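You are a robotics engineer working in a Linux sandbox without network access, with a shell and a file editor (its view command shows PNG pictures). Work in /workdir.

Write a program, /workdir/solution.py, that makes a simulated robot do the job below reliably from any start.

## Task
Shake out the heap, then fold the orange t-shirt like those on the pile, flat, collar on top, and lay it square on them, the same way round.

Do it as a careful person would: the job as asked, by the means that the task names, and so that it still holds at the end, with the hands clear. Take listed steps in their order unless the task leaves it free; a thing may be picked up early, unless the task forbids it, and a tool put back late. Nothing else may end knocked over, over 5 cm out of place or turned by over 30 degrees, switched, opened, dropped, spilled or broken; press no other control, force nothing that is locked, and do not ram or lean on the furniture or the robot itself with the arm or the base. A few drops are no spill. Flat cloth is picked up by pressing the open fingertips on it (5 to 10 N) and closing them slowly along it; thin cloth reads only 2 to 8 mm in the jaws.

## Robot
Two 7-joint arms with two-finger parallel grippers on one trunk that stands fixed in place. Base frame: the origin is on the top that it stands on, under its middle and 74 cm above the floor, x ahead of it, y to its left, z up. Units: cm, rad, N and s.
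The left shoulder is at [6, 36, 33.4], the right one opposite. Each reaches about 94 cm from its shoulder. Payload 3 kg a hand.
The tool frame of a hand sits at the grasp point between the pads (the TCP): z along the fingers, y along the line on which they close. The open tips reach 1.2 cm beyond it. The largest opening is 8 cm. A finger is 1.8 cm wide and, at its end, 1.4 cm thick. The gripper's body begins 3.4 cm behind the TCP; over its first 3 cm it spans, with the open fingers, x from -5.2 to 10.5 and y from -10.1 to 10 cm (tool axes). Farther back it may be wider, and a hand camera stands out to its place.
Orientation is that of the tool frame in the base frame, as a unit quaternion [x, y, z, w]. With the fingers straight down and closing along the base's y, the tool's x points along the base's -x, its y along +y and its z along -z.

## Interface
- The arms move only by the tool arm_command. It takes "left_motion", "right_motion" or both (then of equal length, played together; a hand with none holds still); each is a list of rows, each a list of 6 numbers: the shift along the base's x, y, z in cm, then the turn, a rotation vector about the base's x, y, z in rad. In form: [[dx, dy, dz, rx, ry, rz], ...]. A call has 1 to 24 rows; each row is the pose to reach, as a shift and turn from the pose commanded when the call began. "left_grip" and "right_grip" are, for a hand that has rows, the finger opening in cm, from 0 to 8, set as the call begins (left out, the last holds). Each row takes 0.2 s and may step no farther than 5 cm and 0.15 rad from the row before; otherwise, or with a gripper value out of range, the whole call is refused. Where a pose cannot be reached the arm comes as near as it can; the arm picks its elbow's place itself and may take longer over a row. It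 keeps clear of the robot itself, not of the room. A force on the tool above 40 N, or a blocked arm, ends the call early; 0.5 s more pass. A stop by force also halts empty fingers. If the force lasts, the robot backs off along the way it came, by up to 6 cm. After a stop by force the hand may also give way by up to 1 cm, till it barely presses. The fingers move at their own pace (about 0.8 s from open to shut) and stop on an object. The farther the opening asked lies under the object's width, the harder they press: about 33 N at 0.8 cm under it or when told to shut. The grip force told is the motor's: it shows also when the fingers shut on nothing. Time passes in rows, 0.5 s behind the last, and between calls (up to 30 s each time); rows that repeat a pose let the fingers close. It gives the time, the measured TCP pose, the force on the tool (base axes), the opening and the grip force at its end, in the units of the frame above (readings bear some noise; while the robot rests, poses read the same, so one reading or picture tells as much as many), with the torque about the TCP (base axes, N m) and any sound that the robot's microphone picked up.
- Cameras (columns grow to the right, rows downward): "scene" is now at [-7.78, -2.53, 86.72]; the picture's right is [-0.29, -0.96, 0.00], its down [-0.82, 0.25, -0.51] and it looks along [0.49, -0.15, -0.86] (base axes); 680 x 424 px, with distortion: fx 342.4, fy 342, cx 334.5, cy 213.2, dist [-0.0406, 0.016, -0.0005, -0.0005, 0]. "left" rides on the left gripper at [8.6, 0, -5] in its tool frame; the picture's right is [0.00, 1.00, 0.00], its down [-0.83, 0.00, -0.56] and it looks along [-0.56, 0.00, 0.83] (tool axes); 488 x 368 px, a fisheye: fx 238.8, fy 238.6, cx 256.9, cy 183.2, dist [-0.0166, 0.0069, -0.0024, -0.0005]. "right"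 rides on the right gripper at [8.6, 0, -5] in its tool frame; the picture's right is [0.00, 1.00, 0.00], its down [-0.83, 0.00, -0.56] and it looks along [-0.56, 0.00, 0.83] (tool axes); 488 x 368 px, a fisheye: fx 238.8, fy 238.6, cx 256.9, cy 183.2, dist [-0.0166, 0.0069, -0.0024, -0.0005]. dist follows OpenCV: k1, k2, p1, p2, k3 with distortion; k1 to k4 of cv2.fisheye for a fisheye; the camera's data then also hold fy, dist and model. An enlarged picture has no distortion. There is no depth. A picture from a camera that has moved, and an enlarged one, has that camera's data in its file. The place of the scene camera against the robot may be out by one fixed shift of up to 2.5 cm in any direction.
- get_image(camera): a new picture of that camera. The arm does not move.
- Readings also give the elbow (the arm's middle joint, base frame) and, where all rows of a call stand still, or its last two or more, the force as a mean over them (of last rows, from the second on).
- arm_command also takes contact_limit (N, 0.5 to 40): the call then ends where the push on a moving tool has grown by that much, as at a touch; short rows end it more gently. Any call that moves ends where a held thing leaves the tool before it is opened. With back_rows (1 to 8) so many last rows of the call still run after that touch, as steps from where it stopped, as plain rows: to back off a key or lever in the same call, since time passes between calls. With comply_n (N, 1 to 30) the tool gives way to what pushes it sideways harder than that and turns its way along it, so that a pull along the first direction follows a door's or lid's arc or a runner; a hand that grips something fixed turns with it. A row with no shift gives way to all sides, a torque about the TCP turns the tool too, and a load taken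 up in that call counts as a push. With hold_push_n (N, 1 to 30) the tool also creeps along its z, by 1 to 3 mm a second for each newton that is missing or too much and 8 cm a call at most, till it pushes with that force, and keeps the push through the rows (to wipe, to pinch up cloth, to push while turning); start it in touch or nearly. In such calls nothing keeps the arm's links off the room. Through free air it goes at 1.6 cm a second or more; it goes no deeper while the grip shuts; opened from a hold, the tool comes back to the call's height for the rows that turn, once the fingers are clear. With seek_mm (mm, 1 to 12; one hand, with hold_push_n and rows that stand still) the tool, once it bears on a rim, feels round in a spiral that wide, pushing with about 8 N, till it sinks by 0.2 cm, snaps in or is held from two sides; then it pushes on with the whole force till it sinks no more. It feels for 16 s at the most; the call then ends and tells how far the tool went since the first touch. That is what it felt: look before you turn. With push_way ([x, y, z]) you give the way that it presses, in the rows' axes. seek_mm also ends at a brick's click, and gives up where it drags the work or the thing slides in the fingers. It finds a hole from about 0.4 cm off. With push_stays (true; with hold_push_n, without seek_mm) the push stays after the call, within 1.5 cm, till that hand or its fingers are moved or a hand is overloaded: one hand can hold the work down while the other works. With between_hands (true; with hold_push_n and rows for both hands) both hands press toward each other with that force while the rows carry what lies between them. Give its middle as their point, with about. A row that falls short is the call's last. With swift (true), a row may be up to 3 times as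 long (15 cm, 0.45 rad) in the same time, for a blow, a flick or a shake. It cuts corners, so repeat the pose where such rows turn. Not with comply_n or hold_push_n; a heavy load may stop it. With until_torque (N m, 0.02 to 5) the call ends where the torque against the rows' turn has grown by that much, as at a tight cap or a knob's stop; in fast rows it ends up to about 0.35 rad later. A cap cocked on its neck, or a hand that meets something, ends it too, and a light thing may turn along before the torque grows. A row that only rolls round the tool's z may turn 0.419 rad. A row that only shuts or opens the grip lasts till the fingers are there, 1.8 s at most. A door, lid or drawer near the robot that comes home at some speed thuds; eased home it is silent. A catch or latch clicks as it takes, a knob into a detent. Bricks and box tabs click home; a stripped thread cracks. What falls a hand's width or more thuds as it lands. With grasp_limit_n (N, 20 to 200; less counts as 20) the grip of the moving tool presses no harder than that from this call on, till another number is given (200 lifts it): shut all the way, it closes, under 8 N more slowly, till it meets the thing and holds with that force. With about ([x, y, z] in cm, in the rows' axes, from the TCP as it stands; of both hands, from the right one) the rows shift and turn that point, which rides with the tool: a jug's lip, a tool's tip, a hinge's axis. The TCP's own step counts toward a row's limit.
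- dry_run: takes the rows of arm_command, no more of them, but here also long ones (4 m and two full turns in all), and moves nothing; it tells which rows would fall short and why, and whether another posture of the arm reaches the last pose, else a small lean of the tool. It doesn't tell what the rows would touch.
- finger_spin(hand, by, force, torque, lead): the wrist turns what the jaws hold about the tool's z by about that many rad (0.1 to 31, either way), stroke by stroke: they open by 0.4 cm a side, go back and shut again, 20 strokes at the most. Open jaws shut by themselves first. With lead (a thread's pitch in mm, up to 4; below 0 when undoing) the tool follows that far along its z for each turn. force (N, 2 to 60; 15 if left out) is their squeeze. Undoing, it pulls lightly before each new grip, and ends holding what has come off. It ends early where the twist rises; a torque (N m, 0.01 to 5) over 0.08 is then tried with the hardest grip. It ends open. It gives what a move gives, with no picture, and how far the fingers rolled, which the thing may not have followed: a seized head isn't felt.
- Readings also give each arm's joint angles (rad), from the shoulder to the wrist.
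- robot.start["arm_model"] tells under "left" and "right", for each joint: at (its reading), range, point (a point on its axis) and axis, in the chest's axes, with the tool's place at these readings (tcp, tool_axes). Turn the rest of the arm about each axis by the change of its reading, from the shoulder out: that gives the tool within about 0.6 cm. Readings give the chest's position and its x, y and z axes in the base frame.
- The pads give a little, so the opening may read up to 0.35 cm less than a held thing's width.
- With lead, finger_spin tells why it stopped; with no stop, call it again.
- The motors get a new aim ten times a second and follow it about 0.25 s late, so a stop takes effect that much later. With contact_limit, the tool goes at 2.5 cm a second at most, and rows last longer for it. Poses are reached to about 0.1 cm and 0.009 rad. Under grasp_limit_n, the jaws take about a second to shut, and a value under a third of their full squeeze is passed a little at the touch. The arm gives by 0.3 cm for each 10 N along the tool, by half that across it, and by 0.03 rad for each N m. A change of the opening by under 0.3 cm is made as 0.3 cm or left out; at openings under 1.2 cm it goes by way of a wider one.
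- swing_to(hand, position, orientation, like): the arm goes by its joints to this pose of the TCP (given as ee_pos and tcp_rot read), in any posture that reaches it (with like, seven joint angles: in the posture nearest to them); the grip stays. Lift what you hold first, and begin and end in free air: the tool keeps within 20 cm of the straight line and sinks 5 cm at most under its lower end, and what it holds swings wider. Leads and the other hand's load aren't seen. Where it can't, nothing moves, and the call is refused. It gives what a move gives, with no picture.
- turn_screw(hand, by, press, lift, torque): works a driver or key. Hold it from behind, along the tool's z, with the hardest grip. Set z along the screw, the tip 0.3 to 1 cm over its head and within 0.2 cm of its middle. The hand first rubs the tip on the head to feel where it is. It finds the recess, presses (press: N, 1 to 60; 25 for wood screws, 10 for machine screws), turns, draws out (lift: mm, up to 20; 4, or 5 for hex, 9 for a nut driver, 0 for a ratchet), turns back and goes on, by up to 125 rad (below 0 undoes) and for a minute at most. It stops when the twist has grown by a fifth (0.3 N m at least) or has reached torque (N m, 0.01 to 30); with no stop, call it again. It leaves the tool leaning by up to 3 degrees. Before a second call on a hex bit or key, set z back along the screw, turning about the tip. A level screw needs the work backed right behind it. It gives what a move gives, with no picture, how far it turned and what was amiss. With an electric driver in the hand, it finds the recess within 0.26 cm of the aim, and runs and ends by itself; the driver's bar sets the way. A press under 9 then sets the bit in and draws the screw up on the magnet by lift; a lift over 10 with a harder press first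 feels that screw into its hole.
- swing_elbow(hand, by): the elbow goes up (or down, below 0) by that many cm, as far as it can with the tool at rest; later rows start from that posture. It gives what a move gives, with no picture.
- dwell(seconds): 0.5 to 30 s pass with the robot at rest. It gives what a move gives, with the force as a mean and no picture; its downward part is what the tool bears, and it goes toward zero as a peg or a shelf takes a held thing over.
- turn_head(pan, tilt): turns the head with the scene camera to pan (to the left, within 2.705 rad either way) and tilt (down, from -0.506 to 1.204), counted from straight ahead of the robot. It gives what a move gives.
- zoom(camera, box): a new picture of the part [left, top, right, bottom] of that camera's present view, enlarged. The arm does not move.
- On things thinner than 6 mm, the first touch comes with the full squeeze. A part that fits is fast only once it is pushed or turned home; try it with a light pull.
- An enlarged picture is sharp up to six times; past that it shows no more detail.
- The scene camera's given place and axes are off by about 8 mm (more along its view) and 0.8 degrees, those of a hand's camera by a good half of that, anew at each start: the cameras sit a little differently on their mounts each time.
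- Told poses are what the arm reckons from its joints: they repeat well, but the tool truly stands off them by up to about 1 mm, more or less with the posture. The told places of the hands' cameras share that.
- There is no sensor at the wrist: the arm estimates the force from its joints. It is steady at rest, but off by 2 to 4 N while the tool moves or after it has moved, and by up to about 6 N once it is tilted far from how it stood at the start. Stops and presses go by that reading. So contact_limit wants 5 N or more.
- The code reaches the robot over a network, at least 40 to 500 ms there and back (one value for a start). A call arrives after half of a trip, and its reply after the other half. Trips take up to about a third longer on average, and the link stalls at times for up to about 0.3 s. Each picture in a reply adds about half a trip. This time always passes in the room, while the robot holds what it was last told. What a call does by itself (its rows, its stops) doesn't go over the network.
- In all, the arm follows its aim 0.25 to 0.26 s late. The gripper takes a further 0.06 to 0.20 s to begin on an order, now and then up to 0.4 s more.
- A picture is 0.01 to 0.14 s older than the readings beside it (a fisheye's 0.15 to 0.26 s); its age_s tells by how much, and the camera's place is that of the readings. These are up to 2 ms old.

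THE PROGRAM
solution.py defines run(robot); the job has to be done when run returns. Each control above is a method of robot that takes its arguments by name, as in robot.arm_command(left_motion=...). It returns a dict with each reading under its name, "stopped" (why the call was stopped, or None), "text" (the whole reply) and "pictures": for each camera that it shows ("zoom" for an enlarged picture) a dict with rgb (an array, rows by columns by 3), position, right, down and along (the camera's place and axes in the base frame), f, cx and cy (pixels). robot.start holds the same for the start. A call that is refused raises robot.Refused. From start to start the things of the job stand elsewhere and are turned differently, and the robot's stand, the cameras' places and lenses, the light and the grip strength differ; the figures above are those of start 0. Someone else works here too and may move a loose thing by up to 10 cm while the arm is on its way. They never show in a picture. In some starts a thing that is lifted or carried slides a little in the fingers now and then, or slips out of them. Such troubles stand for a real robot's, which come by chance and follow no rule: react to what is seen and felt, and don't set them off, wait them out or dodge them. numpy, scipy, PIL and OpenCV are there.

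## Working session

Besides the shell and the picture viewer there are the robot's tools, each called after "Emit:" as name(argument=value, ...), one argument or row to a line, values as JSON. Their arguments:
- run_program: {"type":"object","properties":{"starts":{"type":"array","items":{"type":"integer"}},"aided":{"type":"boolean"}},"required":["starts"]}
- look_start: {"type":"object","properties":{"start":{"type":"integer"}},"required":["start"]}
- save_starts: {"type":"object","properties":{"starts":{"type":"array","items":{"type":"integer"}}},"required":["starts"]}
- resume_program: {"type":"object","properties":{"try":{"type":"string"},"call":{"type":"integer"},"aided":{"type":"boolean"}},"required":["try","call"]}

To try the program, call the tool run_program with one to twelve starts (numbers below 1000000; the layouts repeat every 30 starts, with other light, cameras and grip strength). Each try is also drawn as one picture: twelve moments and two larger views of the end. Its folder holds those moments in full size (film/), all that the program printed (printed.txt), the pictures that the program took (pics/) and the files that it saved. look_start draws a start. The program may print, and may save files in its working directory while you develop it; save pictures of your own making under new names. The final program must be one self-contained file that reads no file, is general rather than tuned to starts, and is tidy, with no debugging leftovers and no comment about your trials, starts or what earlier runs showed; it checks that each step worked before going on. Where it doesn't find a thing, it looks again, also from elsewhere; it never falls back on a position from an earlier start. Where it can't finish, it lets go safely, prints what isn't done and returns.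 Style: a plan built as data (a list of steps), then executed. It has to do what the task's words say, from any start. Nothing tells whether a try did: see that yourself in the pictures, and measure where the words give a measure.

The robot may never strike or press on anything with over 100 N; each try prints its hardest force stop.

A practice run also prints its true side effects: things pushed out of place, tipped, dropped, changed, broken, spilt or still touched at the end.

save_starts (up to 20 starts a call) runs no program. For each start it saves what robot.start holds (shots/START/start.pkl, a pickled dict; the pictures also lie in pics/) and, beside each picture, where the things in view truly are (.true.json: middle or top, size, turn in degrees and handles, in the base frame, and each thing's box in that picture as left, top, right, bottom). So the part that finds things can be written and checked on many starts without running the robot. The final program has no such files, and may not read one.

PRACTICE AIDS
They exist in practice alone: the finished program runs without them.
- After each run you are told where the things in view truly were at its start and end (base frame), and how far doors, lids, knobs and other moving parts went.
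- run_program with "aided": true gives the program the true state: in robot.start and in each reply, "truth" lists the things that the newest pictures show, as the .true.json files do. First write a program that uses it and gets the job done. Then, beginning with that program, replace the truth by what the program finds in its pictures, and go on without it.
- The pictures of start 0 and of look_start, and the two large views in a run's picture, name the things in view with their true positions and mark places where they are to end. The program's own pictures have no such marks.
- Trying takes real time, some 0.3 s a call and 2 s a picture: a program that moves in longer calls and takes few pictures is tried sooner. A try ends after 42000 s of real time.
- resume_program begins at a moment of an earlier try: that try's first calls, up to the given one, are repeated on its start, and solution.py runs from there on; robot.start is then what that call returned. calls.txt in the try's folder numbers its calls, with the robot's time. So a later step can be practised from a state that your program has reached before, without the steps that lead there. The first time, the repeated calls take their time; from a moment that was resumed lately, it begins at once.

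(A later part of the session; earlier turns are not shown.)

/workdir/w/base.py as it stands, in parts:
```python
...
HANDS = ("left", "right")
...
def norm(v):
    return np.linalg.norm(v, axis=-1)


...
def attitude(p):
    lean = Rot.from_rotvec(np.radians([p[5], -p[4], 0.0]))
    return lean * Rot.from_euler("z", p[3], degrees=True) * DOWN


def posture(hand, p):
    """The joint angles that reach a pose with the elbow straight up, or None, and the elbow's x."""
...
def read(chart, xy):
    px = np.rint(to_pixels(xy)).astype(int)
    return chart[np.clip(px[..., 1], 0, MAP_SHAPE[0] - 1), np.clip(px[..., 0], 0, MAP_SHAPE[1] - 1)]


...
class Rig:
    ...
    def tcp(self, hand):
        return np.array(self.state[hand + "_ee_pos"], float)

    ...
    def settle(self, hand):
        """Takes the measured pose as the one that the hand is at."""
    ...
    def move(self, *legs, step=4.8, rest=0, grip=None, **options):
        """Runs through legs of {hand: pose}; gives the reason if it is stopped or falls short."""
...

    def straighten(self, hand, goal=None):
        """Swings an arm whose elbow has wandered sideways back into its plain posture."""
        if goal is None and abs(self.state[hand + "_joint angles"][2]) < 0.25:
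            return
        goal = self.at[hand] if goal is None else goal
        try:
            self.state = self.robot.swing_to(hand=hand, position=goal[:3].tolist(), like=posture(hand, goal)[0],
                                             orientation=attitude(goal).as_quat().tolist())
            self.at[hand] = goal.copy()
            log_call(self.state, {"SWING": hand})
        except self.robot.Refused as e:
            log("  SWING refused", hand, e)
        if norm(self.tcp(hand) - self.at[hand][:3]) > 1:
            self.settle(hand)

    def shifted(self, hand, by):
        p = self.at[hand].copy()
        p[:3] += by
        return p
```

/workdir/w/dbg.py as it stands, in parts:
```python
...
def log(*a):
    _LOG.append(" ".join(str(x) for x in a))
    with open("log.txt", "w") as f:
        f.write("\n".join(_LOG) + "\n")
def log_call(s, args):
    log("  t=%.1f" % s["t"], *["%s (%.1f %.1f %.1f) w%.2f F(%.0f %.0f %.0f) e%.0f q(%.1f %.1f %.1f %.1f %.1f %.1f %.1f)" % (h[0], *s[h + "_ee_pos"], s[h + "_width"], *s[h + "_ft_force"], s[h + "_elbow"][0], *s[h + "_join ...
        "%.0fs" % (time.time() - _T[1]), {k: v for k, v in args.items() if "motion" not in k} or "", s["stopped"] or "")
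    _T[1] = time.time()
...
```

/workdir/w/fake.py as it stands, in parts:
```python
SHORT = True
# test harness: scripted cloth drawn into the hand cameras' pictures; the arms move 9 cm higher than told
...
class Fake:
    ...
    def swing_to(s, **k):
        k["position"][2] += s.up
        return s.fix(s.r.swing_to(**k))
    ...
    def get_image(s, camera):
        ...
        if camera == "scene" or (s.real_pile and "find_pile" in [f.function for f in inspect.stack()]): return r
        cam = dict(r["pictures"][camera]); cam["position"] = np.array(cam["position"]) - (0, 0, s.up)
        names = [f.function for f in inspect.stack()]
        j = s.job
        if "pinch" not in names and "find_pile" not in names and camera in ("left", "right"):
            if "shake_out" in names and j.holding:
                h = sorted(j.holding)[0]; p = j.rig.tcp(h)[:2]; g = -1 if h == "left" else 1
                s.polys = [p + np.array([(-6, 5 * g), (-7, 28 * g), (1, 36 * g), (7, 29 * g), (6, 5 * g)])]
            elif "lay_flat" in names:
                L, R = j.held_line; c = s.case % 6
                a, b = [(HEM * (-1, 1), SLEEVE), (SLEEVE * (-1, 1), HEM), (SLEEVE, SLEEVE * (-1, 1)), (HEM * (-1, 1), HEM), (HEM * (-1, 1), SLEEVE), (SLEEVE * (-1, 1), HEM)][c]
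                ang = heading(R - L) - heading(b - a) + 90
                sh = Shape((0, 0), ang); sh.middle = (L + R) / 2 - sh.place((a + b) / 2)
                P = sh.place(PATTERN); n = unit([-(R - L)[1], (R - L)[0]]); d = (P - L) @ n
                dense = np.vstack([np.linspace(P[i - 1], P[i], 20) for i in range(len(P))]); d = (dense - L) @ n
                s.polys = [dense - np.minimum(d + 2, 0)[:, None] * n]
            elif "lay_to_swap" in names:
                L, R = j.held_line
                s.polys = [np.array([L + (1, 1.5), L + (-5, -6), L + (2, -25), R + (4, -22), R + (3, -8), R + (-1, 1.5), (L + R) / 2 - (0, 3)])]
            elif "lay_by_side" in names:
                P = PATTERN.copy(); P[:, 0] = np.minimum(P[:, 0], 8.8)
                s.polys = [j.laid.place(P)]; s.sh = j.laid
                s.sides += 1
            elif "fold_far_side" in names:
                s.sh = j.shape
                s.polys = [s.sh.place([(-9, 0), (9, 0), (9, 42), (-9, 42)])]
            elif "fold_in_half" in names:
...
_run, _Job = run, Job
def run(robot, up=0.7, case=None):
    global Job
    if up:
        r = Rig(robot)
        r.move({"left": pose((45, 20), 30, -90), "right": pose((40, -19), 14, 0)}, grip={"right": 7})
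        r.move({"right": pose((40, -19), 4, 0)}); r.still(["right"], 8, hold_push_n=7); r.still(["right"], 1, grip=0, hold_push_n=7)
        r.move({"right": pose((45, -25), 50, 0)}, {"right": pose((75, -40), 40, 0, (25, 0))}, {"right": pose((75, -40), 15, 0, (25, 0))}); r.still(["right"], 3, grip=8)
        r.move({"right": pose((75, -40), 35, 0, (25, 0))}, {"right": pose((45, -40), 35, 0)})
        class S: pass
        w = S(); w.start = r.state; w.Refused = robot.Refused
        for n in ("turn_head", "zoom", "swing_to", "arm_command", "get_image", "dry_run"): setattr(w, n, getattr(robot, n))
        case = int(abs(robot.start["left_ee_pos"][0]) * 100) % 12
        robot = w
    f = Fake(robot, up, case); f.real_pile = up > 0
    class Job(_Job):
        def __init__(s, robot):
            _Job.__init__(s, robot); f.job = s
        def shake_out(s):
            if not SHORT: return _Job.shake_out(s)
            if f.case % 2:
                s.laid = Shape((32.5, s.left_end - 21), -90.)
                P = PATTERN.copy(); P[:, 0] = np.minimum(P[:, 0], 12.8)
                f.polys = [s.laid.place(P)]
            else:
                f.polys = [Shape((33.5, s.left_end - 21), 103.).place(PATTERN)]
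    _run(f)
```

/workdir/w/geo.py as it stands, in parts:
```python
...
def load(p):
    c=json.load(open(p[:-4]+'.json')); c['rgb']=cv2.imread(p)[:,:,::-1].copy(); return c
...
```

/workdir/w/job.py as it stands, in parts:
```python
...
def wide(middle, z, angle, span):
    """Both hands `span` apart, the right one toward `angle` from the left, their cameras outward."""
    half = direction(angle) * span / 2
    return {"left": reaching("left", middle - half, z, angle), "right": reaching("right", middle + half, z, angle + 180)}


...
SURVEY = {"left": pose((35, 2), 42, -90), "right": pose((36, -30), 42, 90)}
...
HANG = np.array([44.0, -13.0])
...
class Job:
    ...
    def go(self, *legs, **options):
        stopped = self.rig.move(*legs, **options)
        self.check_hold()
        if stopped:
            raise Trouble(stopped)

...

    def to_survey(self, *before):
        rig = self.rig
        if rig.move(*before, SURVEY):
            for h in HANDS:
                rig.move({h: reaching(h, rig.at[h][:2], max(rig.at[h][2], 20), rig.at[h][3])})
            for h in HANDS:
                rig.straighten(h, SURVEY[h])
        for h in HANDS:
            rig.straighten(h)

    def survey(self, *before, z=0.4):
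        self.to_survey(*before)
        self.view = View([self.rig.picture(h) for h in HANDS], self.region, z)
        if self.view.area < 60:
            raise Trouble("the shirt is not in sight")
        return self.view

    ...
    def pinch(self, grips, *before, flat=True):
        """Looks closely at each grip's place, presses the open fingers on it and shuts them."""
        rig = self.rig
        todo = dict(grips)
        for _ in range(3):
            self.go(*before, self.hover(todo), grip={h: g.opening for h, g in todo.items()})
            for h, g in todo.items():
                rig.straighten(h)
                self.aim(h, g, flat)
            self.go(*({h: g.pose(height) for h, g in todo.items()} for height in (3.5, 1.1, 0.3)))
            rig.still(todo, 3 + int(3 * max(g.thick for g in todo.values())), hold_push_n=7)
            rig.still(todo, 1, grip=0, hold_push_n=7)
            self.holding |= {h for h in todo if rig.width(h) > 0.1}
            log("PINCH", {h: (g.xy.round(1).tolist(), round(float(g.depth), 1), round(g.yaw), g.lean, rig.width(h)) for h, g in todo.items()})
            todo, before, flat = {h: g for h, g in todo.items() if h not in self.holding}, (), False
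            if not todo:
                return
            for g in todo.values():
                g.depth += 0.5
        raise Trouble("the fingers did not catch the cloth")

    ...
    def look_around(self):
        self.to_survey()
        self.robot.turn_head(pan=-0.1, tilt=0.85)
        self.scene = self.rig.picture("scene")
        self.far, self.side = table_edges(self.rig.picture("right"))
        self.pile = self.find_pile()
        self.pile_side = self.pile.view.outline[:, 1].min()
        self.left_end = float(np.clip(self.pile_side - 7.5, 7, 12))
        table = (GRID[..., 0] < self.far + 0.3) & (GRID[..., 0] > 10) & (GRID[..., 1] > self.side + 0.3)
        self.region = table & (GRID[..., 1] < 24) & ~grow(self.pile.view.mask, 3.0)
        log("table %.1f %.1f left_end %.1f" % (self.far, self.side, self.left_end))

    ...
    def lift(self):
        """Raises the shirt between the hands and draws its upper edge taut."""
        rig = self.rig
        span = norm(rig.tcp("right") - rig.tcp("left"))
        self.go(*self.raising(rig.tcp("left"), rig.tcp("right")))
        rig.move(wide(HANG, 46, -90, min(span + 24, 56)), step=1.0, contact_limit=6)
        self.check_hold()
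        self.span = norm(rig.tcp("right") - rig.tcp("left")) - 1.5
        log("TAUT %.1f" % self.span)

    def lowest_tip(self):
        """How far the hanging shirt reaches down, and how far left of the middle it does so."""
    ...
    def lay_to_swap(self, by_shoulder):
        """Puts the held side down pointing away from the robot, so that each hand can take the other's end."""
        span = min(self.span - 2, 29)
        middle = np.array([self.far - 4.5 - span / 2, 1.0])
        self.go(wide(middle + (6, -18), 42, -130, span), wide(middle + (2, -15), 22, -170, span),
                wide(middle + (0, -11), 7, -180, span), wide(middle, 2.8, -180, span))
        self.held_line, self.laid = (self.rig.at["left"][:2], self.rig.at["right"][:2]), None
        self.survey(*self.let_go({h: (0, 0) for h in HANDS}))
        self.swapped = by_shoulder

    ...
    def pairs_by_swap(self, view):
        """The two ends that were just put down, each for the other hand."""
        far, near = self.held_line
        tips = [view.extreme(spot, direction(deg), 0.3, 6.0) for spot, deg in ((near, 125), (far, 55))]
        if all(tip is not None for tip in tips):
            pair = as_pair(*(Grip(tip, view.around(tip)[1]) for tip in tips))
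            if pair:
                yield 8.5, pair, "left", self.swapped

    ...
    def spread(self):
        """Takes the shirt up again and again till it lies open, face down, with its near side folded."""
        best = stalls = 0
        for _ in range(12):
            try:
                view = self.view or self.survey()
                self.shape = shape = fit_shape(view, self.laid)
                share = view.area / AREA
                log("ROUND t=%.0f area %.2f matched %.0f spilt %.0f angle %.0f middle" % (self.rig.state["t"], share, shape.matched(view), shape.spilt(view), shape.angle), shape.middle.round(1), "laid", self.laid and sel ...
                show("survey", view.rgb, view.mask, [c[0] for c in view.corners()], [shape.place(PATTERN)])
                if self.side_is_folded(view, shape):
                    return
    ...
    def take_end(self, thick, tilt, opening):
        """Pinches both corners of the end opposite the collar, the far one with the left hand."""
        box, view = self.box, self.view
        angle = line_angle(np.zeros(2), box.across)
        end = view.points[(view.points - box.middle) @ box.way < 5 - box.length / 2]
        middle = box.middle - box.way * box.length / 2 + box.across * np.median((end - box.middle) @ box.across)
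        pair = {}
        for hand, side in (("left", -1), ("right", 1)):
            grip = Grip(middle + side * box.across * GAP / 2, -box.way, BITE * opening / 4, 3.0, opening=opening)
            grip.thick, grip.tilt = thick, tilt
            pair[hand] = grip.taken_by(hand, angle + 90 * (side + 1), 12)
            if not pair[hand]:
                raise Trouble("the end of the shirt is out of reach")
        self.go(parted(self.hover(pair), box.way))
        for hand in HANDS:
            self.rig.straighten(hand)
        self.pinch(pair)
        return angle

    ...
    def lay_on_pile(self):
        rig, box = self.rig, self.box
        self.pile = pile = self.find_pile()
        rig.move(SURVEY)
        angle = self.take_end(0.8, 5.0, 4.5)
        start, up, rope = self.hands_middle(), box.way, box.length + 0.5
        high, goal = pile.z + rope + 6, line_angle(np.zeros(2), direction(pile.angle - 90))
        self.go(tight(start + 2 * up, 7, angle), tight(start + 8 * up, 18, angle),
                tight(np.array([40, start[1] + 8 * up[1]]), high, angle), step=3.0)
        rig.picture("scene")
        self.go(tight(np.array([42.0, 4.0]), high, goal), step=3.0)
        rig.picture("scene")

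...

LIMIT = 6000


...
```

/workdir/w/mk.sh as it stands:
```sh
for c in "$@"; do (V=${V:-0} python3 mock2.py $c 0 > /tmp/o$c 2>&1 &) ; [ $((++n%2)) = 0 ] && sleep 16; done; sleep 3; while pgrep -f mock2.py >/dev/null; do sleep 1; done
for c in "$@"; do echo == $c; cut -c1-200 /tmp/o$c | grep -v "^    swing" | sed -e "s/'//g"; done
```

```bash
cd /workdir/w; python3 - <<'E'
s=open('base.py').read()
def rep(a,b,cnt=1):
    global s
    assert a in s, a
    s=s.replace(a,b)
def cut(a,b,new):
    global s
    i=s.index(a); j=s.index(b,i); s=s[:i]+new+s[j:]
cut('    def straighten(','    def shifted(','''    def swing(self, hand, goal):
        """Goes by the joints to a pose, arriving with the elbow straight up; tells whether it got there."""
        try:
            self.state = self.robot.swing_to(hand=hand, position=goal[:3].tolist(), like=posture(hand, goal)[0],
                                             orientation=attitude(goal).as_quat().tolist())
            log_call(self.state, {"SWING": hand})
        except self.robot.Refused as e:
            log("  SWING refused", hand, e)
            return False
        self.at[hand] = goal.copy()
        if norm(self.tcp(hand) - goal[:3]) > 1:
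            self.settle(hand)
            return False
        return True

    def askew(self, hand):
        """How far the arm has turned its elbow aside, in rad."""
        return abs(self.state[hand + "_joint angles"][2])

    def straighten(self, hands, allowed=0.25):
        for hand in hands:
            if self.askew(hand) > allowed and posture(hand, self.at[hand])[0]:
                self.swing(hand, self.at[hand])

''')
open('base.py','w').write(s)
s=open('job.py').read()
cut('    def to_survey(','    def survey(','''    def to_survey(self, *before):
        rig = self.rig
        if before:
            rig.move(*before)
        for _ in range(2):
            for h in HANDS:
                if norm(rig.at[h] - SURVEY[h]) > 1:
                    rig.swing(h, SURVEY[h])
        if any(norm(rig.at[h] - SURVEY[h]) > 1 for h in HANDS):
            rig.move(SURVEY)
            rig.straighten(HANDS)

''')
rep('''            for h, g in todo.items():
                rig.straighten(h)
''','''            rig.straighten(todo, 0.4)
            for h, g in todo.items():
''')
rep('''        for hand in HANDS:
            self.rig.straighten(hand)
''','''        self.rig.straighten(HANDS)
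''')
rep('''        rig.move(wide(HANG, 46, -90, min(span + 24, 56)), step=1.0, contact_limit=6)
''','''        if max(rig.askew(h) for h in HANDS) > 0.5:
            self.go(wide(HANG, 46, -90, min(span, 24)))
            rig.straighten(HANDS, 0.3)
            self.go(wide(HANG, 46, -90, span))
        rig.move(wide(HANG, 46, -90, min(span + 24, 56)), step=1.0, contact_limit=6)
''')
rep('''        rig.move(SURVEY)
        angle = self.take_end''','''        self.to_survey()
        angle = self.take_end''')
rep('for _ in range(12):','for _ in range(ROUNDS):'); rep('LIMIT = 6000','LIMIT = 6000\nROUNDS = 12')
open('job.py','w').write(s)
E
sed -i 's/^SHORT = True$//' fake.py; grep -n "SHORT" dbg.py fake.py mock2.py; sed -i 's/^def run(robot, up=0.7, case=None):/ROUNDS = 5\n&/' fake.py; bash mk.sh 2 3 | grep -v "BAD.*fold_in_half"; cat dbg.py base.py job.py fake.py > ../solution.py
```

```text
fake.py:98:            if not SHORT: return _Job.shake_out(s)
mock2.py:61:SHORT=not os.environ.get('LONG')
== 2
  BAD t=26 [lay, lay_to_swap] l[51.  1.  3.] q3 0.2(0.3) q5 0.3 e 0.0 el 7 | r[22.  1.  3.] q3 2.6(2.6) q5 0.9 e 0.0 el -16 | 22 fore-hand
  BAD t=62 [attempt, pinch] l[53.  5. 14.] q3 -0.2(0.2) q5 0.1 e 0.0 el 5 | r[22.  8. 14.] q3 2.0(2.0) q5 0.5 e 0.0 el -12 | 15 fore-hand
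  BAD t=84 [lay, lay_by_side] l[21. 11.  4.] q3 0.0(0.1) q5 0.1 e 0.0 el 9 | r[ 20. -26.  13.] q3 -1.0(1.2) q5 0.5 e 0.5 el 0 | 30 hand-wrist
  BAD t=87 [lay, lay_by_side] l[30. 11.  3.] q3 0.3(0.4) q5 0.4 e 0.0 el 14 | r[ 37. -21.   3.] q3 -2.3(2.3) q5 0.5 e 0.0 el 13 | 32 hand-wrist
  BAD t=144 [lay_on_pile, take_end, pinch] l[49. -3.  3.] q3 -0.0(0.1) q5 0.4 e 0.0 el 22 | r[35. -3.  3.] q3 0.2(0.3) q5 1.1 e 0.0 el 16 | 13 fore-hand
  BAD t=146 [lay_on_pile, take_end, pinch, still] l[49. -3.  3.] q3 -0.0(0.0) q5 0.4 e 0.0 el 25 | r[35. -3.  3.] q3 0.2(0.2) q5 1.1 e 0.0 el 22 | 13 fore-hand
wall 6
PLACE 0.5 45
DONE offset [-0. -0.] turn -0
== 3
  BAD t=26 [lay, lay_by_side] l[21. 11.  4.] q3 -0.0(0.3) q5 0.3 e 0.0 el 9 | r[ 20. -25.  13.] q3 1.2(1.4) q5 0.6 e 0.1 el -8 | 29 hand-wrist
  BAD t=28 [lay, lay_by_side] l[30. 11.  3.] q3 0.1(0.2) q5 0.5 e 0.0 el 13 | r[ 33. -25.   3.] q3 0.8(1.4) q5 0.6 e 0.0 el -3 | 31 hand-wrist
  BAD t=86 [lay_on_pile, take_end, pinch] l[49. -3.  3.] q3 -0.0(0.1) q5 0.4 e 0.0 el 22 | r[35. -3.  3.] q3 0.2(0.3) q5 1.1 e 0.0 el 16 | 13 fore-hand
  BAD t=87 [lay_on_pile, take_end, pinch, still] l[49. -3.  3.] q3 -0.0(0.0) q5 0.4 e 0.0 el 25 | r[35. -3.  3.] q3 0.2(0.2) q5 1.1 e 0.0 el 22 | 13 fore-hand
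wall 4
PLACE 0.5 45
DONE offset [-0. -0.] turn -0
```

```bash
cd /workdir/w; python3 - <<'E'
s=open('job.py').read()
def rep(a,b,cnt=1):
    global s
    assert a in s, a
    s=s.replace(a,b)
rep('''        self.go(wide(middle + (6, -18), 42, -130, span), wide(middle + (2, -15), 22, -170, span),
                wide(middle + (0, -11), 7, -180, span), wide(middle, 2.8, -180, span))''','''        self.go(wide(middle + (6, -18), 42, -50, span), wide(middle + (2, -15), 22, -20, span),
                wide(middle + (0, -11), 7, -5, span), wide(middle, 2.8, 0, span))''')
rep('far, near = self.held_line','near, far = self.held_line')
rep('((near, 125), (far, 55))','((far, 55), (near, 125))')
open('job.py','w').write(s)
s=open('fake.py').read()
s="SHORT = True\n"+s
rep('L, R = j.held_line\n                s.polys = [np.array([L + (1','R, L = j.held_line\n                s.polys = [np.array([L + (1')
rep('''            elif "lay_flat" in names:''','''            elif "lay_flat" in names:''')
rep('''    _run(f)''','''        def lowest_tip(s): return 30, 0
    _run(f)''')
open('fake.py','w').write(s)
E
bash mk.sh 2 4 | grep -v "BAD.*fold_in_half"; grep "options\|HANG\|TAUT" /tmp/mk2/log.txt | cut -c1-150;  cat dbg.py base.py job.py fake.py > ../solution.py
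```

```text
== 2
  BAD t=35 [attempt, pinch] l[50.  1. 14.] q3 -0.1(0.1) q5 0.1 e 0.0 el 5 | r[23.  1. 14.] q3 1.5(1.5) q5 0.6 e 0.0 el -13 | 17 fore-hand
  BAD t=66 [attempt, pinch] l[53.  5. 14.] q3 -0.2(0.2) q5 0.1 e 0.0 el 5 | r[22.  8. 14.] q3 2.0(2.0) q5 0.5 e 0.0 el -12 | 15 fore-hand
  BAD t=88 [lay, lay_by_side] l[21. 11.  4.] q3 0.0(0.1) q5 0.1 e 0.0 el 9 | r[ 20. -26.  13.] q3 -1.0(1.2) q5 0.6 e 0.5 el 0 | 30 hand-wrist
  BAD t=91 [lay, lay_by_side] l[30. 11.  3.] q3 0.3(0.4) q5 0.4 e 0.0 el 14 | r[ 37. -21.   3.] q3 -2.3(2.3) q5 0.5 e 0.0 el 13 | 32 hand-wrist
  BAD t=148 [lay_on_pile, take_end, pinch] l[49. -3.  3.] q3 -0.0(0.1) q5 0.4 e 0.0 el 22 | r[35. -3.  3.] q3 0.2(0.3) q5 1.1 e 0.0 el 16 | 13 fore-hand
  BAD t=150 [lay_on_pile, take_end, pinch, still] l[49. -3.  3.] q3 -0.0(0.0) q5 0.4 e 0.0 el 25 | r[35. -3.  3.] q3 0.2(0.2) q5 1.1 e 0.0 el 22 | 13 fore-hand
wall 6
PLACE 0.5 45
DONE offset [-0. -0.] turn -0
== 4
  BAD t=35 [attempt, pinch] l[50.  1. 14.] q3 -0.1(0.1) q5 0.1 e 0.0 el 5 | r[23.  1. 14.] q3 1.5(1.5) q5 0.6 e 0.0 el -13 | 17 fore-hand
  BAD t=82 [lay, lay_by_side] l[21. 11.  4.] q3 -0.0(0.3) q5 0.3 e 0.0 el 9 | r[ 20. -25.  13.] q3 -1.0(1.1) q5 0.5 e 0.5 el -0 | 30 hand-wrist
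  BAD t=84 [lay, lay_by_side] l[30. 11.  3.] q3 0.1(0.2) q5 0.5 e 0.0 el 13 | r[ 37. -21.   3.] q3 -2.3(2.3) q5 0.4 e 0.0 el 12 | 31 hand-wrist
  BAD t=142 [lay_on_pile, take_end, pinch] l[49. -3.  3.] q3 -0.0(0.1) q5 0.4 e 0.0 el 22 | r[35. -3.  3.] q3 0.2(0.3) q5 1.1 e 0.0 el 16 | 13 fore-hand
  BAD t=143 [lay_on_pile, take_end, pinch, still] l[49. -3.  3.] q3 -0.0(0.0) q5 0.4 e 0.0 el 25 | r[35. -3.  3.] q3 0.2(0.2) q5 1.1 e 0.0 el 22 | 13 fore-hand
wall 6
PLACE 0.5 45
DONE offset [ 0. -0.] turn 0
options [(9.9, 'right', True), (7.7, 'right', False), (4.4, None, False), (3.8, None, False), (3.7, None, False), (3.3, None, False)]
TAUT 37.2
HANG depth 30.0 offset 0.0 right True
options [(8.5, 'left', True), (5.6, None, False), (4.1, None, False), (3.6, None, False), (2.6, None, False), (2.6, None, False)]
TAUT 45.9
HANG depth 30.0 offset 0.0 left True
options [(9.8, 'left', False), (7.8, 'right', False), (6.5, 'left', False), (5.2, None, False), (5.2, None, False), (4.7, None, False)]
TAUT 37.4
HANG depth 30.0 offset 0.0 left False
```

```bash
cd /workdir/w; sed -i 's/L + (2, -25), R + (4, -22)/L + (2, -25), L + (0, -25), R + (4, -22)/' fake.py; cat dbg.py base.py job.py fake.py > ../solution.py; python3 - <<'E'
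import pickle,json,glob
for i in range(30):
    s=pickle.load(open(f'/workdir/shots/{i}/start.pkl','rb'))
    t=None
    for f in glob.glob(f'/workdir/shots/{i}/pics/*.true.json'):
        d=json.load(open(f)); d=d if isinstance(d,list) else d.get('things',d)
        for o in d:
            if 'folded' in o['name'] and (t is None or o['middle'][2]>t['middle'][2]): t=o
    print(i,int(abs(s['left_ee_pos'][0])*100)%12,t and (t['middle'],[v for k,v in t.items() if 'turn' in k]),end=' | ' if i%2==0 else '\n')
E
```

```text
0 5 None | 1 0 None
2 6 None | 3 7 None
4 9 None | 5 6 None
6 2 None | 7 11 None
8 11 None | 9 4 None
10 11 None | 11 11 None
12 11 None | 13 4 None
14 2 None | 15 3 None
16 7 None | 17 11 None
18 3 None | 19 5 None
20 9 None | 21 4 None
22 6 None | 23 10 None
24 5 None | 25 5 None
26 10 None | 27 11 None
28 4 None | 29 6 None
```

Emit:
run_program(
  starts=[0,1,2,3,4,6,7,9,11,15,20,23],
  aided=true,
)

```text
start 0: the program ran to its end; ended at 102 s after 66 calls; force stops 0; side effects: club tee on the floor; picture: runs/014_start0/film.png
truly, at the start (base frame, cm): orange t-shirt middle [39.4, -17.6, 2.7], its own corners (two of the hem, then the upper outer ends) [[38.8, -16.8, 0.1], [39.7, -22.6, 0.1], [40.3, -26.6, 0.2], [38.2, -8.5, 0.1]], the middle of its top edge [34.6, -27.2, 0.3], 24% lying open
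truly, at the end (base frame, cm): orange t-shirt middle [72.9, -40.0, -72.3], its own corners (two of the hem, then the upper outer ends) [[78.7, -41.9, -73.9], [79.8, -47.8, -73.8], [68.6, -52.2, -73.9], [74.6, -29.4, -73.9]], the middle of its top edge [68.9, -47.5, -73.7], 28% lying open; folded orange t-shirt middle [34.1, 33.7, 3.9], turned 83.0 degrees; folded orange t-shirt middle [33.1, 34.1, 1.8], turned 80.0 degrees; shirt board middle [33.6, 33.3, 0.4], turned 82.0 degrees
a hand fell short of its pose
wall 1029

start 1: the program ran to its end; ended at 153 s after 89 calls; force stops 0; side effects: club tee on the floor; picture: runs/014_start1/film.png
truly, at the start (base frame, cm): orange t-shirt middle [40.8, -19.8, 2.8], its own corners (two of the hem, then the upper outer ends) [[46.9, -22.1, 0.2], [44.7, -13.1, 0.2], [41.9, -10.2, 0.1], [44.5, -28.3, 0.1]], the middle of its top edge [31.0, -16.9, 0.2], 20% lying open
truly, at the end (base frame, cm): orange t-shirt middle [79.0, -38.6, -72.4], its own corners (two of the hem, then the upper outer ends) [[91.5, -31.9, -73.8], [81.3, -26.1, -73.2], [84.5, -37.0, -73.9], [89.3, -51.8, -73.9]], the middle of its top edge [69.8, -39.7, -73.8], 29% lying open; folded orange t-shirt middle [39.0, 30.2, 3.9], turned 90.0 degrees; folded orange t-shirt middle [38.0, 29.9, 1.8], turned 88.0 degrees; shirt board middle [38.5, 29.7, 0.4], turned 89.0 degrees
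a hand fell short of its pose
wall 1147

start 2: the program ran to its end; ended at 135 s after 89 calls; force stops 0; side effects: club tee on the floor; picture: runs/014_start2/film.png
truly, at the start (base frame, cm): orange t-shirt middle [40.7, -18.8, 2.8], its own corners (two of the hem, then the upper outer ends) [[46.1, -15.0, 0.2], [37.4, -11.8, 0.2], [33.5, -12.5, 0.1], [49.9, -20.4, 0.1]], the middle of its top edge [32.9, -25.3, 0.2], 20% lying open
truly, at the end (base frame, cm): orange t-shirt middle [77.1, -40.7, -72.8], its own corners (two of the hem, then the upper outer ends) [[88.1, -34.5, -73.8], [70.3, -37.0, -73.7], [66.9, -33.4, -73.9], [94.3, -51.0, -73.9]], the middle of its top edge [69.2, -51.3, -73.8], 44% lying open; folded orange t-shirt middle [29.3, 36.4, 3.9], turned 105.0 degrees; folded orange t-shirt middle [28.3, 35.2, 1.8], turned 102.0 degrees; shirt board middle [28.9, 35.8, 0.4], turned 104.0 degrees
a hand fell short of its pose
wall 1122

start 3: the program ran to its end; ended at 194 s after 104 calls; force stops 0; side effects: club tee on the floor; picture: runs/014_start3/film.png
truly, at the start (base frame, cm): orange t-shirt middle [40.3, -18.3, 2.8], its own corners (two of the hem, then the upper outer ends) [[42.3, -12.1, 0.2], [33.5, -14.7, 0.2], [30.7, -17.6, 0.1], [48.6, -14.2, 0.1]], the middle of its top edge [37.8, -28.2, 0.2], 20% lying open
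truly, at the end (base frame, cm): orange t-shirt middle [74.7, -41.8, -72.2], its own corners (two of the hem, then the upper outer ends) [[63.4, -28.0, -72.7], [85.8, -43.1, -72.9], [65.0, -38.6, -73.9], [86.4, -34.2, -73.9]], the middle of its top edge [71.3, -52.0, -73.8], 31% lying open
wall 1209

start 4: the program ran to its end; ended at 110 s after 66 calls; force stops 0; side effects: club tee on the floor; picture: runs/014_start4/film.png
truly, at the start (base frame, cm): orange t-shirt middle [38.8, -19.0, 2.8], its own corners (two of the hem, then the upper outer ends) [[32.3, -17.9, 0.2], [36.2, -26.3, 0.2], [39.4, -28.6, 0.1], [33.5, -11.3, 0.1]], the middle of its top edge [48.9, -20.0, 0.2], 20% lying open
truly, at the end (base frame, cm): orange t-shirt middle [75.2, -42.0, -72.6], its own corners (two of the hem, then the upper outer ends) [[67.1, -50.2, -73.8], [80.7, -53.3, -73.3], [78.1, -51.6, -73.9], [65.7, -28.1, -73.9]], the middle of its top edge [86.6, -38.9, -73.8], 35% lying open; folded orange t-shirt middle [35.3, 35.2, 3.9], turned 114.0 degrees; folded orange t-shirt middle [34.5, 34.6, 1.8], turned 112.0 degrees; shirt board middle [35.0, 34.6, 0.4], turned 113.0 degrees
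a hand fell short of its pose
wall 1050

start 6: the program ran to its end; ended at 223 s after 125 calls; force stops 0; side effects: club tee on the floor; picture: runs/014_start6/film.png
truly, at the start (base frame, cm): orange t-shirt middle [41.5, -19.4, 2.7], its own corners (two of the hem, then the upper outer ends) [[42.5, -19.0, 0.1], [36.6, -18.4, 0.1], [32.6, -17.9, 0.2], [50.6, -20.4, 0.1]], the middle of its top edge [33.4, -12.3, 0.3], 24% lying open
truly, at the end (base frame, cm): orange t-shirt middle [79.0, -39.7, -72.7], its own corners (two of the hem, then the upper outer ends) [[75.1, -47.8, -73.8], [66.2, -43.0, -73.6], [72.0, -27.3, -73.3], [90.5, -47.2, -73.9]], the middle of its top edge [80.8, -26.4, -73.7], 38% lying open
wall 1383

start 7: the program ran to its end; ended at 101 s after 66 calls; force stops 0; side effects: club tee on the floor; picture: runs/014_start7/film.png
truly, at the start (base frame, cm): orange t-shirt middle [40.7, -18.7, 2.8], its own corners (two of the hem, then the upper outer ends) [[45.8, -14.6, 0.2], [37.0, -12.0, 0.2], [33.0, -12.9, 0.1], [50.0, -19.8, 0.1]], the middle of its top edge [33.3, -25.7, 0.2], 20% lying open
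truly, at the end (base frame, cm): orange t-shirt middle [77.4, -41.0, -72.7], its own corners (two of the hem, then the upper outer ends) [[88.5, -34.3, -73.8], [71.9, -36.3, -73.8], [67.2, -34.9, -73.9], [94.9, -50.3, -73.9]], the middle of its top edge [70.5, -52.1, -73.8], 44% lying open; folded orange t-shirt middle [31.0, 32.2, 3.9], turned 74.0 degrees; folded orange t-shirt middle [30.1, 32.1, 1.8], turned 71.0 degrees; shirt board middle [30.4, 31.9, 0.4], turned 72.0 degrees
a hand fell short of its pose
wall 949

start 9: the program ran to its end; ended at 161 s after 89 calls; force stops 0; side effects: club tee on the floor; picture: runs/014_start9/film.png
truly, at the start (base frame, cm): orange t-shirt middle [40.5, -17.8, 2.7], its own corners (two of the hem, then the upper outer ends) [[40.5, -16.7, 0.1], [37.8, -21.9, 0.1], [35.8, -25.4, 0.2], [45.0, -9.8, 0.1]], the middle of its top edge [30.9, -22.4, 0.3], 25% lying open
truly, at the end (base frame, cm): orange t-shirt middle [73.7, -38.8, -71.9], its own corners (two of the hem, then the upper outer ends) [[75.7, -45.2, -73.9], [70.3, -48.7, -73.8], [62.2, -36.2, -72.4], [78.3, -38.3, -73.9]], the middle of its top edge [62.1, -33.9, -73.2], 24% lying open; folded orange t-shirt middle [34.1, 29.9, 3.9], turned 94.0 degrees; folded orange t-shirt middle [32.9, 29.2, 1.8], turned 91.0 degrees; shirt board middle [33.6, 29.4, 0.4], turned 93.0 degrees
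a hand fell short of its pose
wall 1174

start 11: the program ran to its end; ended at 188 s after 104 calls; force stops 0; side effects: club tee on the floor; picture: runs/014_start11/film.png
truly, at the start (base frame, cm): orange t-shirt middle [39.3, -18.4, 2.8], its own corners (two of the hem, then the upper outer ends) [[35.3, -13.1, 0.2], [32.4, -21.8, 0.2], [33.1, -25.8, 0.1], [40.7, -9.2, 0.1]], the middle of its top edge [45.9, -26.1, 0.2], 20% lying open
truly, at the end (base frame, cm): orange t-shirt middle [71.8, -40.9, -72.5], its own corners (two of the hem, then the upper outer ends) [[68.8, -32.1, -73.7], [59.4, -38.1, -73.8], [65.8, -43.5, -73.7], [72.1, -31.4, -73.9]], the middle of its top edge [82.9, -50.5, -73.8], 31% lying open
wall 1297

start 15: the program ran to its end; ended at 103 s after 66 calls; force stops 0; side effects: club tee on the floor; picture: runs/014_start15/film.png
truly, at the start (base frame, cm): orange t-shirt middle [39.2, -17.7, 2.7], its own corners (two of the hem, then the upper outer ends) [[38.5, -17.0, 0.1], [40.2, -22.6, 0.1], [41.2, -26.4, 0.2], [36.8, -8.9, 0.1]], the middle of its top edge [35.7, -27.8, 0.3], 24% lying open
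truly, at the end (base frame, cm): orange t-shirt middle [72.9, -40.0, -72.3], its own corners (two of the hem, then the upper outer ends) [[80.6, -40.7, -73.8], [81.4, -45.7, -73.8], [68.6, -54.0, -73.6], [73.5, -31.1, -73.9]], the middle of its top edge [69.8, -47.7, -73.8], 29% lying open; folded orange t-shirt middle [32.5, 31.6, 3.9], turned 106.0 degrees; folded orange t-shirt middle [31.6, 30.4, 1.8], turned 103.0 degrees; shirt board middle [32.1, 31.0, 0.4], turned 104.0 degrees
a hand fell short of its pose
wall 1098

start 20: the program ran to its end; ended at 174 s after 105 calls; force stops 0; side effects: club tee on the floor; picture: runs/014_start20/film.png
truly, at the start (base frame, cm): orange t-shirt middle [39.1, -18.4, 2.8], its own corners (two of the hem, then the upper outer ends) [[34.6, -13.7, 0.2], [32.7, -22.7, 0.2], [34.0, -26.6, 0.1], [39.4, -9.1, 0.1]], the middle of its top edge [46.7, -25.3, 0.2], 20% lying open
truly, at the end (base frame, cm): orange t-shirt middle [71.5, -41.2, -72.4], its own corners (two of the hem, then the upper outer ends) [[65.8, -35.6, -73.8], [61.3, -44.7, -73.8], [66.8, -45.6, -73.9], [72.5, -30.8, -73.9]], the middle of its top edge [85.3, -48.5, -73.1], 31% lying open
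wall 1206

start 23: the program ran to its end; ended at 220 s after 128 calls; force stops 0; side effects: club tee on the floor; picture: runs/014_start23/film.png
truly, at the start (base frame, cm): orange t-shirt middle [40.9, -19.3, 2.8], its own corners (two of the hem, then the upper outer ends) [[47.4, -18.6, 0.2], [41.4, -11.6, 0.2], [37.6, -10.3, 0.1], [48.1, -25.2, 0.1]], the middle of its top edge [30.9, -21.1, 0.2], 21% lying open
truly, at the end (base frame, cm): orange t-shirt middle [76.2, -38.7, -72.4], its own corners (two of the hem, then the upper outer ends) [[79.1, -27.2, -73.6], [71.6, -26.8, -70.6], [74.7, -26.4, -73.9], [87.9, -52.5, -73.9]], the middle of its top edge [65.1, -43.4, -73.6], 33% lying open
wall 1346
```

```bash
cd /workdir/runs; for s in 0 1 2 3 4 6 7 9 11 15 20 23; do echo == $s; grep -h "^pile\|^table\|OFF\|refused\|TROUBLE\|^END\|PLACE\|DONE\|DRY.*short" 014_start$s/log.txt | cut -c1-260 | head -7; done
```

```text
== 0
pile [34.3 33.9] 2.5 18.8 x 22.3 way -7 print 30.9 fill 1.01 jut 0.9
table 55.5 -42.6 left_end 12.0
  OFF {'left': [49.0, 11.0, 14.0, -180.0, -12.0, -0.0], 'right': [35.0, 11.0, 14.0, 0.0, 12.0, 0.0]} ['right hand out of reach, approached as far as the arm can: row 6 (row 6: the arm would meet the other arm; short by 3.9 cm and 0.035 rad)']
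  OFF {'left': [49.0, -19.0, 5.0, -180.0, -11.0, 8.0], 'right': [35.0, -19.0, 5.0, 0.0, 11.0, 8.0]} ['right hand out of reach, approached as far as the arm can: row 9 (row 9: the arm would meet the other arm; short by 0.6 cm and 0.0 rad)']
  OFF {'left': [49.0, -19.0, 5.0, -180.0, -11.0, 8.0], 'right': [35.0, -19.0, 5.0, 0.0, 11.0, 8.0]} ['right hand out of reach, approached as far as the arm can: row 1 (row 1: the arm would meet the other arm; short by 2.6 cm and 0.0 rad)']
  OFF {'left': [49.0, -19.0, 5.0, -180.0, -11.0, 8.0], 'right': [35.0, -19.0, 5.0, 0.0, 11.0, 8.0]} ['right hand out of reach, approached as far as the arm can: row 2 (row 2: the arm would meet the other arm; short by 2.6 cm and 0.0 rad)']
END a hand fell short of its pose
== 1
pile [39.  29.5] 3.25 18.4 x 21.7 way -0 print 23.1 fill 1.00 jut 1.1
table 55.5 -42.7 left_end 12.0
  SWING refused left it found no way there; nothing moved
  OFF {'left': [49.0, 10.0, 14.0, -180.0, -12.0, -0.0], 'right': [35.0, 10.0, 14.0, 0.0, 12.0, 0.0]} ['right hand out of reach, approached as far as the arm can: row 6 (row 6: the arm would meet the other arm; short by 4.0 cm and 0.035 rad)']
  OFF {'left': [49.0, -20.0, 5.0, -180.0, -11.0, 8.0], 'right': [35.0, -20.0, 5.0, 0.0, 11.0, 8.0]} ['right hand out of reach, approached as far as the arm can: row 9 (row 9: the arm would meet the other arm; short by 1.7 cm and 0.0 rad)']
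  OFF {'left': [49.0, -20.0, 5.0, -180.0, -11.0, 8.0], 'right': [35.0, -20.0, 5.0, 0.0, 11.0, 8.0]} ['right hand out of reach, approached as far as the arm can: row 1 (row 1: the arm would meet the other arm; short by 1.5 cm and 0.0 rad)']
  OFF {'left': [49.0, -20.0, 5.0, -180.0, -11.0, 8.0], 'right': [35.0, -20.0, 5.0, 0.0, 11.0, 8.0]} ['right hand out of reach, approached as far as the arm can: row 1 (row 1: the arm would meet the other arm; short by 2.0 cm and 0.0 rad)']
== 2
pile [29.8 36.9] 4.5 18.5 x 21.4 way 15 print 30.1 fill 1.01 jut 0.8
table 55.5 -42.6 left_end 12.0
  SWING refused left it found no way there; nothing moved
  OFF {'left': [49.0, 11.0, 14.0, -180.0, -12.0, -0.0], 'right': [35.0, 11.0, 14.0, 0.0, 12.0, 0.0]} ['right hand out of reach, approached as far as the arm can: row 6 (row 6: the arm would meet the other arm; short by 3.9 cm and 0.035 rad)']
  OFF {'left': [49.0, -20.0, 5.0, -180.0, -11.0, 8.0], 'right': [35.0, -20.0, 5.0, 0.0, 11.0, 8.0]} ['right hand out of reach, approached as far as the arm can: row 9 (row 9: the arm would meet the other arm; short by 1.4 cm and 0.0 rad)']
  OFF {'left': [49.0, -20.0, 5.0, -180.0, -11.0, 8.0], 'right': [35.0, -20.0, 5.0, 0.0, 11.0, 8.0]} ['right hand out of reach, approached as far as the arm can: row 1 (row 1: the arm would meet the other arm; short by 1.4 cm and 0.0 rad)']
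  OFF {'left': [49.0, -20.0, 5.0, -180.0, -11.0, 8.0], 'right': [35.0, -20.0, 5.0, 0.0, 11.0, 8.0]} ['right hand out of reach, approached as far as the arm can: row 1 (row 1: the arm would meet the other arm; short by 1.9 cm and 0.0 rad)']
== 3
pile [33.3 30.5] 3.5 18.2 x 21.4 way -25 print 27.5 fill 1.01 jut 1.0
table 55.5 -42.6 left_end 11.8
  OFF {'left': [49.0, -1.0, 17.0, -180.0, 0.0, 0.0], 'right': [35.0, -25.0, 17.0, 0.0, 0.0, 0.0]} ["right hand out of reach, approached as far as the arm can: row 2 (row 2: the arm can't take that pose from this posture; short by 3.4 cm and 0.035 rad)"]
  OFF {'left': [49.0, -1.0, 17.0, -180.0, 0.0, 0.0], 'right': [35.0, -25.0, 17.0, 0.0, 0.0, 0.0]} ["right hand out of reach, approached as far as the arm can: row 1 (row 1: the arm can't take that pose from this posture; short by 2.8 cm and 0.035 rad)"]
pile [33.3 30.6] 3.25 18.2 x 21.5 way -25 print 27.5 fill 1.01 jut 0.9
PLACE 0.5 45
pile [33.3 30.5] 3.75 18.0 x 21.3 way -25 print 26.4 fill 1.01 jut 0.9
== 4
pile [35.5 35.9] 4.0 18.4 x 21.5 way 24 print 26.8 fill 1.01 jut 0.9
table 55.5 -42.6 left_end 12.0
  OFF {'left': [49.0, 11.0, 14.0, -180.0, -12.0, -0.0], 'right': [35.0, 11.0, 14.0, 0.0, 12.0, 0.0]} ['right hand out of reach, approached as far as the arm can: row 6 (row 6: the arm would meet the other arm; short by 3.7 cm and 0.035 rad)']
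  OFF {'left': [49.0, -20.0, 5.0, -180.0, -11.0, 8.0], 'right': [35.0, -20.0, 5.0, 0.0, 11.0, 8.0]} ['right hand out of reach, approached as far as the arm can: row 9 (row 9: the arm would meet the other arm; short by 0.7 cm and 0.0 rad)']
  OFF {'left': [49.0, -20.0, 5.0, -180.0, -11.0, 8.0], 'right': [35.0, -20.0, 5.0, 0.0, 11.0, 8.0]} ['right hand out of reach, approached as far as the arm can: row 1 (row 1: the arm would meet the other arm; short by 2.6 cm and 0.0 rad)']
  OFF {'left': [49.0, -20.0, 5.0, -180.0, -11.0, 8.0], 'right': [35.0, -20.0, 5.0, 0.0, 11.0, 8.0]} ['right hand out of reach, approached as far as the arm can: row 1 (row 1: the arm would meet the other arm; short by 1.3 cm and 0.0 rad)']
END a hand fell short of its pose
== 6
pile [30.7 27.8] 3.5 18.2 x 21.4 way 19 print 24.7 fill 1.01 jut 0.9
table 55.5 -42.6 left_end 8.8
  SWING refused left it found no way there; nothing moved
  OFF {'left': [49.0, 7.0, 14.0, -180.0, -12.0, -0.0], 'right': [35.0, 7.0, 14.0, 0.0, 12.0, 0.0]} ['right hand out of reach, approached as far as the arm can: row 6 (row 6: the arm would meet the other arm; short by 3.9 cm and 0.035 rad)']
  OFF {'left': [49.0, -25.0, 5.0, -180.0, -15.0, -0.0], 'right': [35.0, -25.0, 5.0, 0.0, 7.0, 0.0]} ['right hand out of reach, approached as far as the arm can: row 8 (row 8: the arm would meet the other arm; short by 1.6 cm and 0.0 rad)']
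pile [30.8 27.9] 3.75 18.1 x 21.3 way 19 print 24.4 fill 1.01 jut 0.9
PLACE 0.5 45
== 7
pile [31.1 32.6] 3.75 18.0 x 21.4 way -16 print 29.0 fill 1.01 jut 0.8
table 55.5 -42.6 left_end 12.0
  OFF {'left': [49.0, 11.0, 14.0, -180.0, -12.0, -0.0], 'right': [35.0, 11.0, 14.0, 0.0, 12.0, 0.0]} ['right hand out of reach, approached as far as the arm can: row 6 (row 6: the arm would meet the other arm; short by 3.9 cm and 0.035 rad)']
  OFF {'left': [49.0, -20.0, 5.0, -180.0, -11.0, 8.0], 'right': [35.0, -20.0, 5.0, 0.0, 11.0, 8.0]} ['right hand out of reach, approached as far as the arm can: row 9 (row 9: the arm would meet the other arm; short by 0.7 cm and 0.0 rad)']
  OFF {'left': [49.0, -20.0, 5.0, -180.0, -11.0, 8.0], 'right': [35.0, -20.0, 5.0, 0.0, 11.0, 8.0]} ['right hand out of reach, approached as far as the arm can: row 1 (row 1: the arm would meet the other arm; short by 2.6 cm and 0.0 rad)']
  OFF {'left': [49.0, -20.0, 5.0, -180.0, -11.0, 8.0], 'right': [35.0, -20.0, 5.0, 0.0, 11.0, 8.0]} ['right hand out of reach, approached as far as the arm can: row 1 (row 1: the arm would meet the other arm; short by 1.3 cm and 0.0 rad)']
END a hand fell short of its pose
== 9
pile [34.4 29.5] 4.0 18.1 x 21.4 way 4 print 25.9 fill 1.01 jut 0.8
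table 55.5 -42.6 left_end 12.0
  SWING refused left it found no way there; nothing moved
  OFF {'left': [49.0, 10.0, 14.0, -180.0, -12.0, -0.0], 'right': [35.0, 10.0, 14.0, 0.0, 12.0, 0.0]} ['right hand out of reach, approached as far as the arm can: row 6 (row 6: the arm would meet the other arm; short by 3.9 cm and 0.035 rad)']
  OFF {'left': [49.0, -21.0, 5.0, -180.0, -11.0, 8.0], 'right': [35.0, -21.0, 5.0, 0.0, 11.0, 4.0]} ['right hand out of reach, approached as far as the arm can: row 9 (row 9: the arm would meet the other arm; short by 1.6 cm and 0.0 rad)']
  OFF {'left': [49.0, -21.0, 5.0, -180.0, -11.0, 8.0], 'right': [35.0, -21.0, 5.0, 0.0, 11.0, 4.0]} ['right hand out of reach, approached as far as the arm can: row 1 (row 1: the arm would meet the other arm; short by 1.4 cm and 0.0 rad)']
  OFF {'left': [49.0, -21.0, 5.0, -180.0, -11.0, 8.0], 'right': [35.0, -21.0, 5.0, 0.0, 11.0, 4.0]} ['right hand out of reach, approached as far as the arm can: row 1 (row 1: the arm would meet the other arm; short by 2.0 cm and 0.0 rad)']
== 11
pile [29.  25.3] 4.0 18.1 x 21.4 way -3 print 30.5 fill 1.01 jut 0.8
table 55.5 -42.6 left_end 8.8
  OFF {'left': [49.0, 7.0, 14.0, -180.0, -12.0, -0.0], 'right': [35.0, 7.0, 14.0, 0.0, 12.0, 0.0]} ['right hand out of reach, approached as far as the arm can: row 6 (row 6: the arm would meet the other arm; short by 4.0 cm and 0.035 rad)']
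  OFF {'left': [49.0, -25.0, 5.0, -180.0, -15.0, -0.0], 'right': [35.0, -25.0, 5.0, 0.0, 7.0, 0.0]} ['right hand out of reach, approached as far as the arm can: row 8 (row 8: the arm would meet the other arm; short by 1.2 cm and 0.0 rad)']
  OFF {'left': [49.0, -25.0, 5.0, -180.0, -15.0, -0.0], 'right': [35.0, -25.0, 5.0, 0.0, 7.0, 0.0]} ['right hand out of reach, approached as far as the arm can: row 3 (row 3: the arm would meet the other arm; short by 1.9 cm and 0.0 rad)']
pile [29.1 25.5] 4.5 17.9 x 21.3 way -2 print 29.3 fill 1.01 jut 0.8
PLACE 0.5 45
== 15
pile [33.2 31.9] 3.5 18.7 x 21.8 way 15 print 24.2 fill 1.01 jut 0.8
table 55.5 -42.6 left_end 12.0
  OFF {'left': [49.0, 11.0, 14.0, -180.0, -12.0, -0.0], 'right': [35.0, 11.0, 14.0, 0.0, 12.0, 0.0]} ['right hand out of reach, approached as far as the arm can: row 6 (row 6: the arm would meet the other arm; short by 4.0 cm and 0.035 rad)']
  OFF {'left': [49.0, -20.0, 5.0, -180.0, -11.0, 8.0], 'right': [35.0, -20.0, 5.0, 0.0, 11.0, 8.0]} ['right hand out of reach, approached as far as the arm can: row 9 (row 9: the arm would meet the other arm; short by 0.5 cm and 0.0 rad)']
  OFF {'left': [49.0, -20.0, 5.0, -180.0, -11.0, 8.0], 'right': [35.0, -20.0, 5.0, 0.0, 11.0, 8.0]} ['right hand out of reach, approached as far as the arm can: row 1 (row 1: the arm would meet the other arm; short by 2.5 cm and 0.0 rad)']
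  OFF {'left': [49.0, -20.0, 5.0, -180.0, -11.0, 8.0], 'right': [35.0, -20.0, 5.0, 0.0, 11.0, 8.0]} ['right hand out of reach, approached as far as the arm can: row 1 (row 1: the arm would meet the other arm; short by 1.3 cm and 0.0 rad)']
END a hand fell short of its pose
== 20
pile [32.3 31.5] 4.25 18.2 x 21.5 way -18 print 23.8 fill 1.01 jut 0.9
table 55.5 -42.6 left_end 12.0
  OFF {'left': [49.0, 0.0, 17.0, -180.0, 0.0, 0.0], 'right': [35.0, -24.0, 17.0, 0.0, 0.0, 0.0]} ['right hand out of reach, approached as far as the arm can: row 2 (row 2: joint 6, 7 at its end (1 is at the shoulder); short by 2.2 cm and 0.035 rad)']
  OFF {'left': [49.0, 0.0, 17.0, -180.0, 0.0, 0.0], 'right': [35.0, -24.0, 17.0, 0.0, 0.0, 0.0]} ['right hand out of reach, approached as far as the arm can: row 1 (row 1: joint 6, 7 at its end (1 is at the shoulder); short by 2.4 cm and 0.035 rad)']
  OFF {'left': [49.0, 0.0, 17.0, -180.0, 0.0, 0.0], 'right': [35.0, -24.0, 17.0, 0.0, 0.0, 0.0]} ['right hand out of reach, approached as far as the arm can: row 1 (row 1: joint 6, 7 at its end (1 is at the shoulder); short by 2.5 cm and 0.035 rad)']
pile [32.3 31.4] 3.75 18.4 x 21.7 way -18 print 23.7 fill 1.01 jut 0.8
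  OFF {'left': [49.0, -3.0, 15.0, -180.0, -12.0, -0.0], 'right': [35.0, -3.0, 15.0, 0.0, 12.0, 0.0]} ['right hand out of reach, approached as far as the arm can: row 4 (row 4: the arm would meet the other arm; short by 4.0 cm and 0.052 rad)']
== 23
pile [31. 37.] 4.0 18.5 x 21.5 way 9 print 26.1 fill 1.01 jut 0.9
table 55.5 -42.6 left_end 12.0
  SWING refused left it found no way there; nothing moved
  OFF {'left': [49.0, 11.0, 14.0, -180.0, -12.0, -0.0], 'right': [35.0, 11.0, 14.0, 0.0, 12.0, 0.0]} ['right hand out of reach, approached as far as the arm can: row 6 (row 6: the arm would meet the other arm; short by 4.0 cm and 0.035 rad)']
  OFF {'left': [49.0, -20.0, 5.0, -180.0, -11.0, 8.0], 'right': [35.0, -20.0, 5.0, 0.0, 11.0, 8.0]} ['left hand out of reach, approached as far as the arm can: row 9 (row 9: the arm would meet the other arm; short by 0.8 cm and 0.0 rad)']
  OFF {'left': [49.0, 0.0, 17.0, -180.0, 0.0, 0.0], 'right': [35.0, -24.0, 17.0, 0.0, 0.0, 0.0]} ['right hand out of reach, approached as far as the arm can: row 2 (row 2: joint 4 at its end (1 is at the shoulder); short by 3.0 cm and 0.035 rad)']
pile [31. 37.] 4.25 18.4 x 21.4 way 8 print 25.2 fill 1.01 jut 0.8
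```

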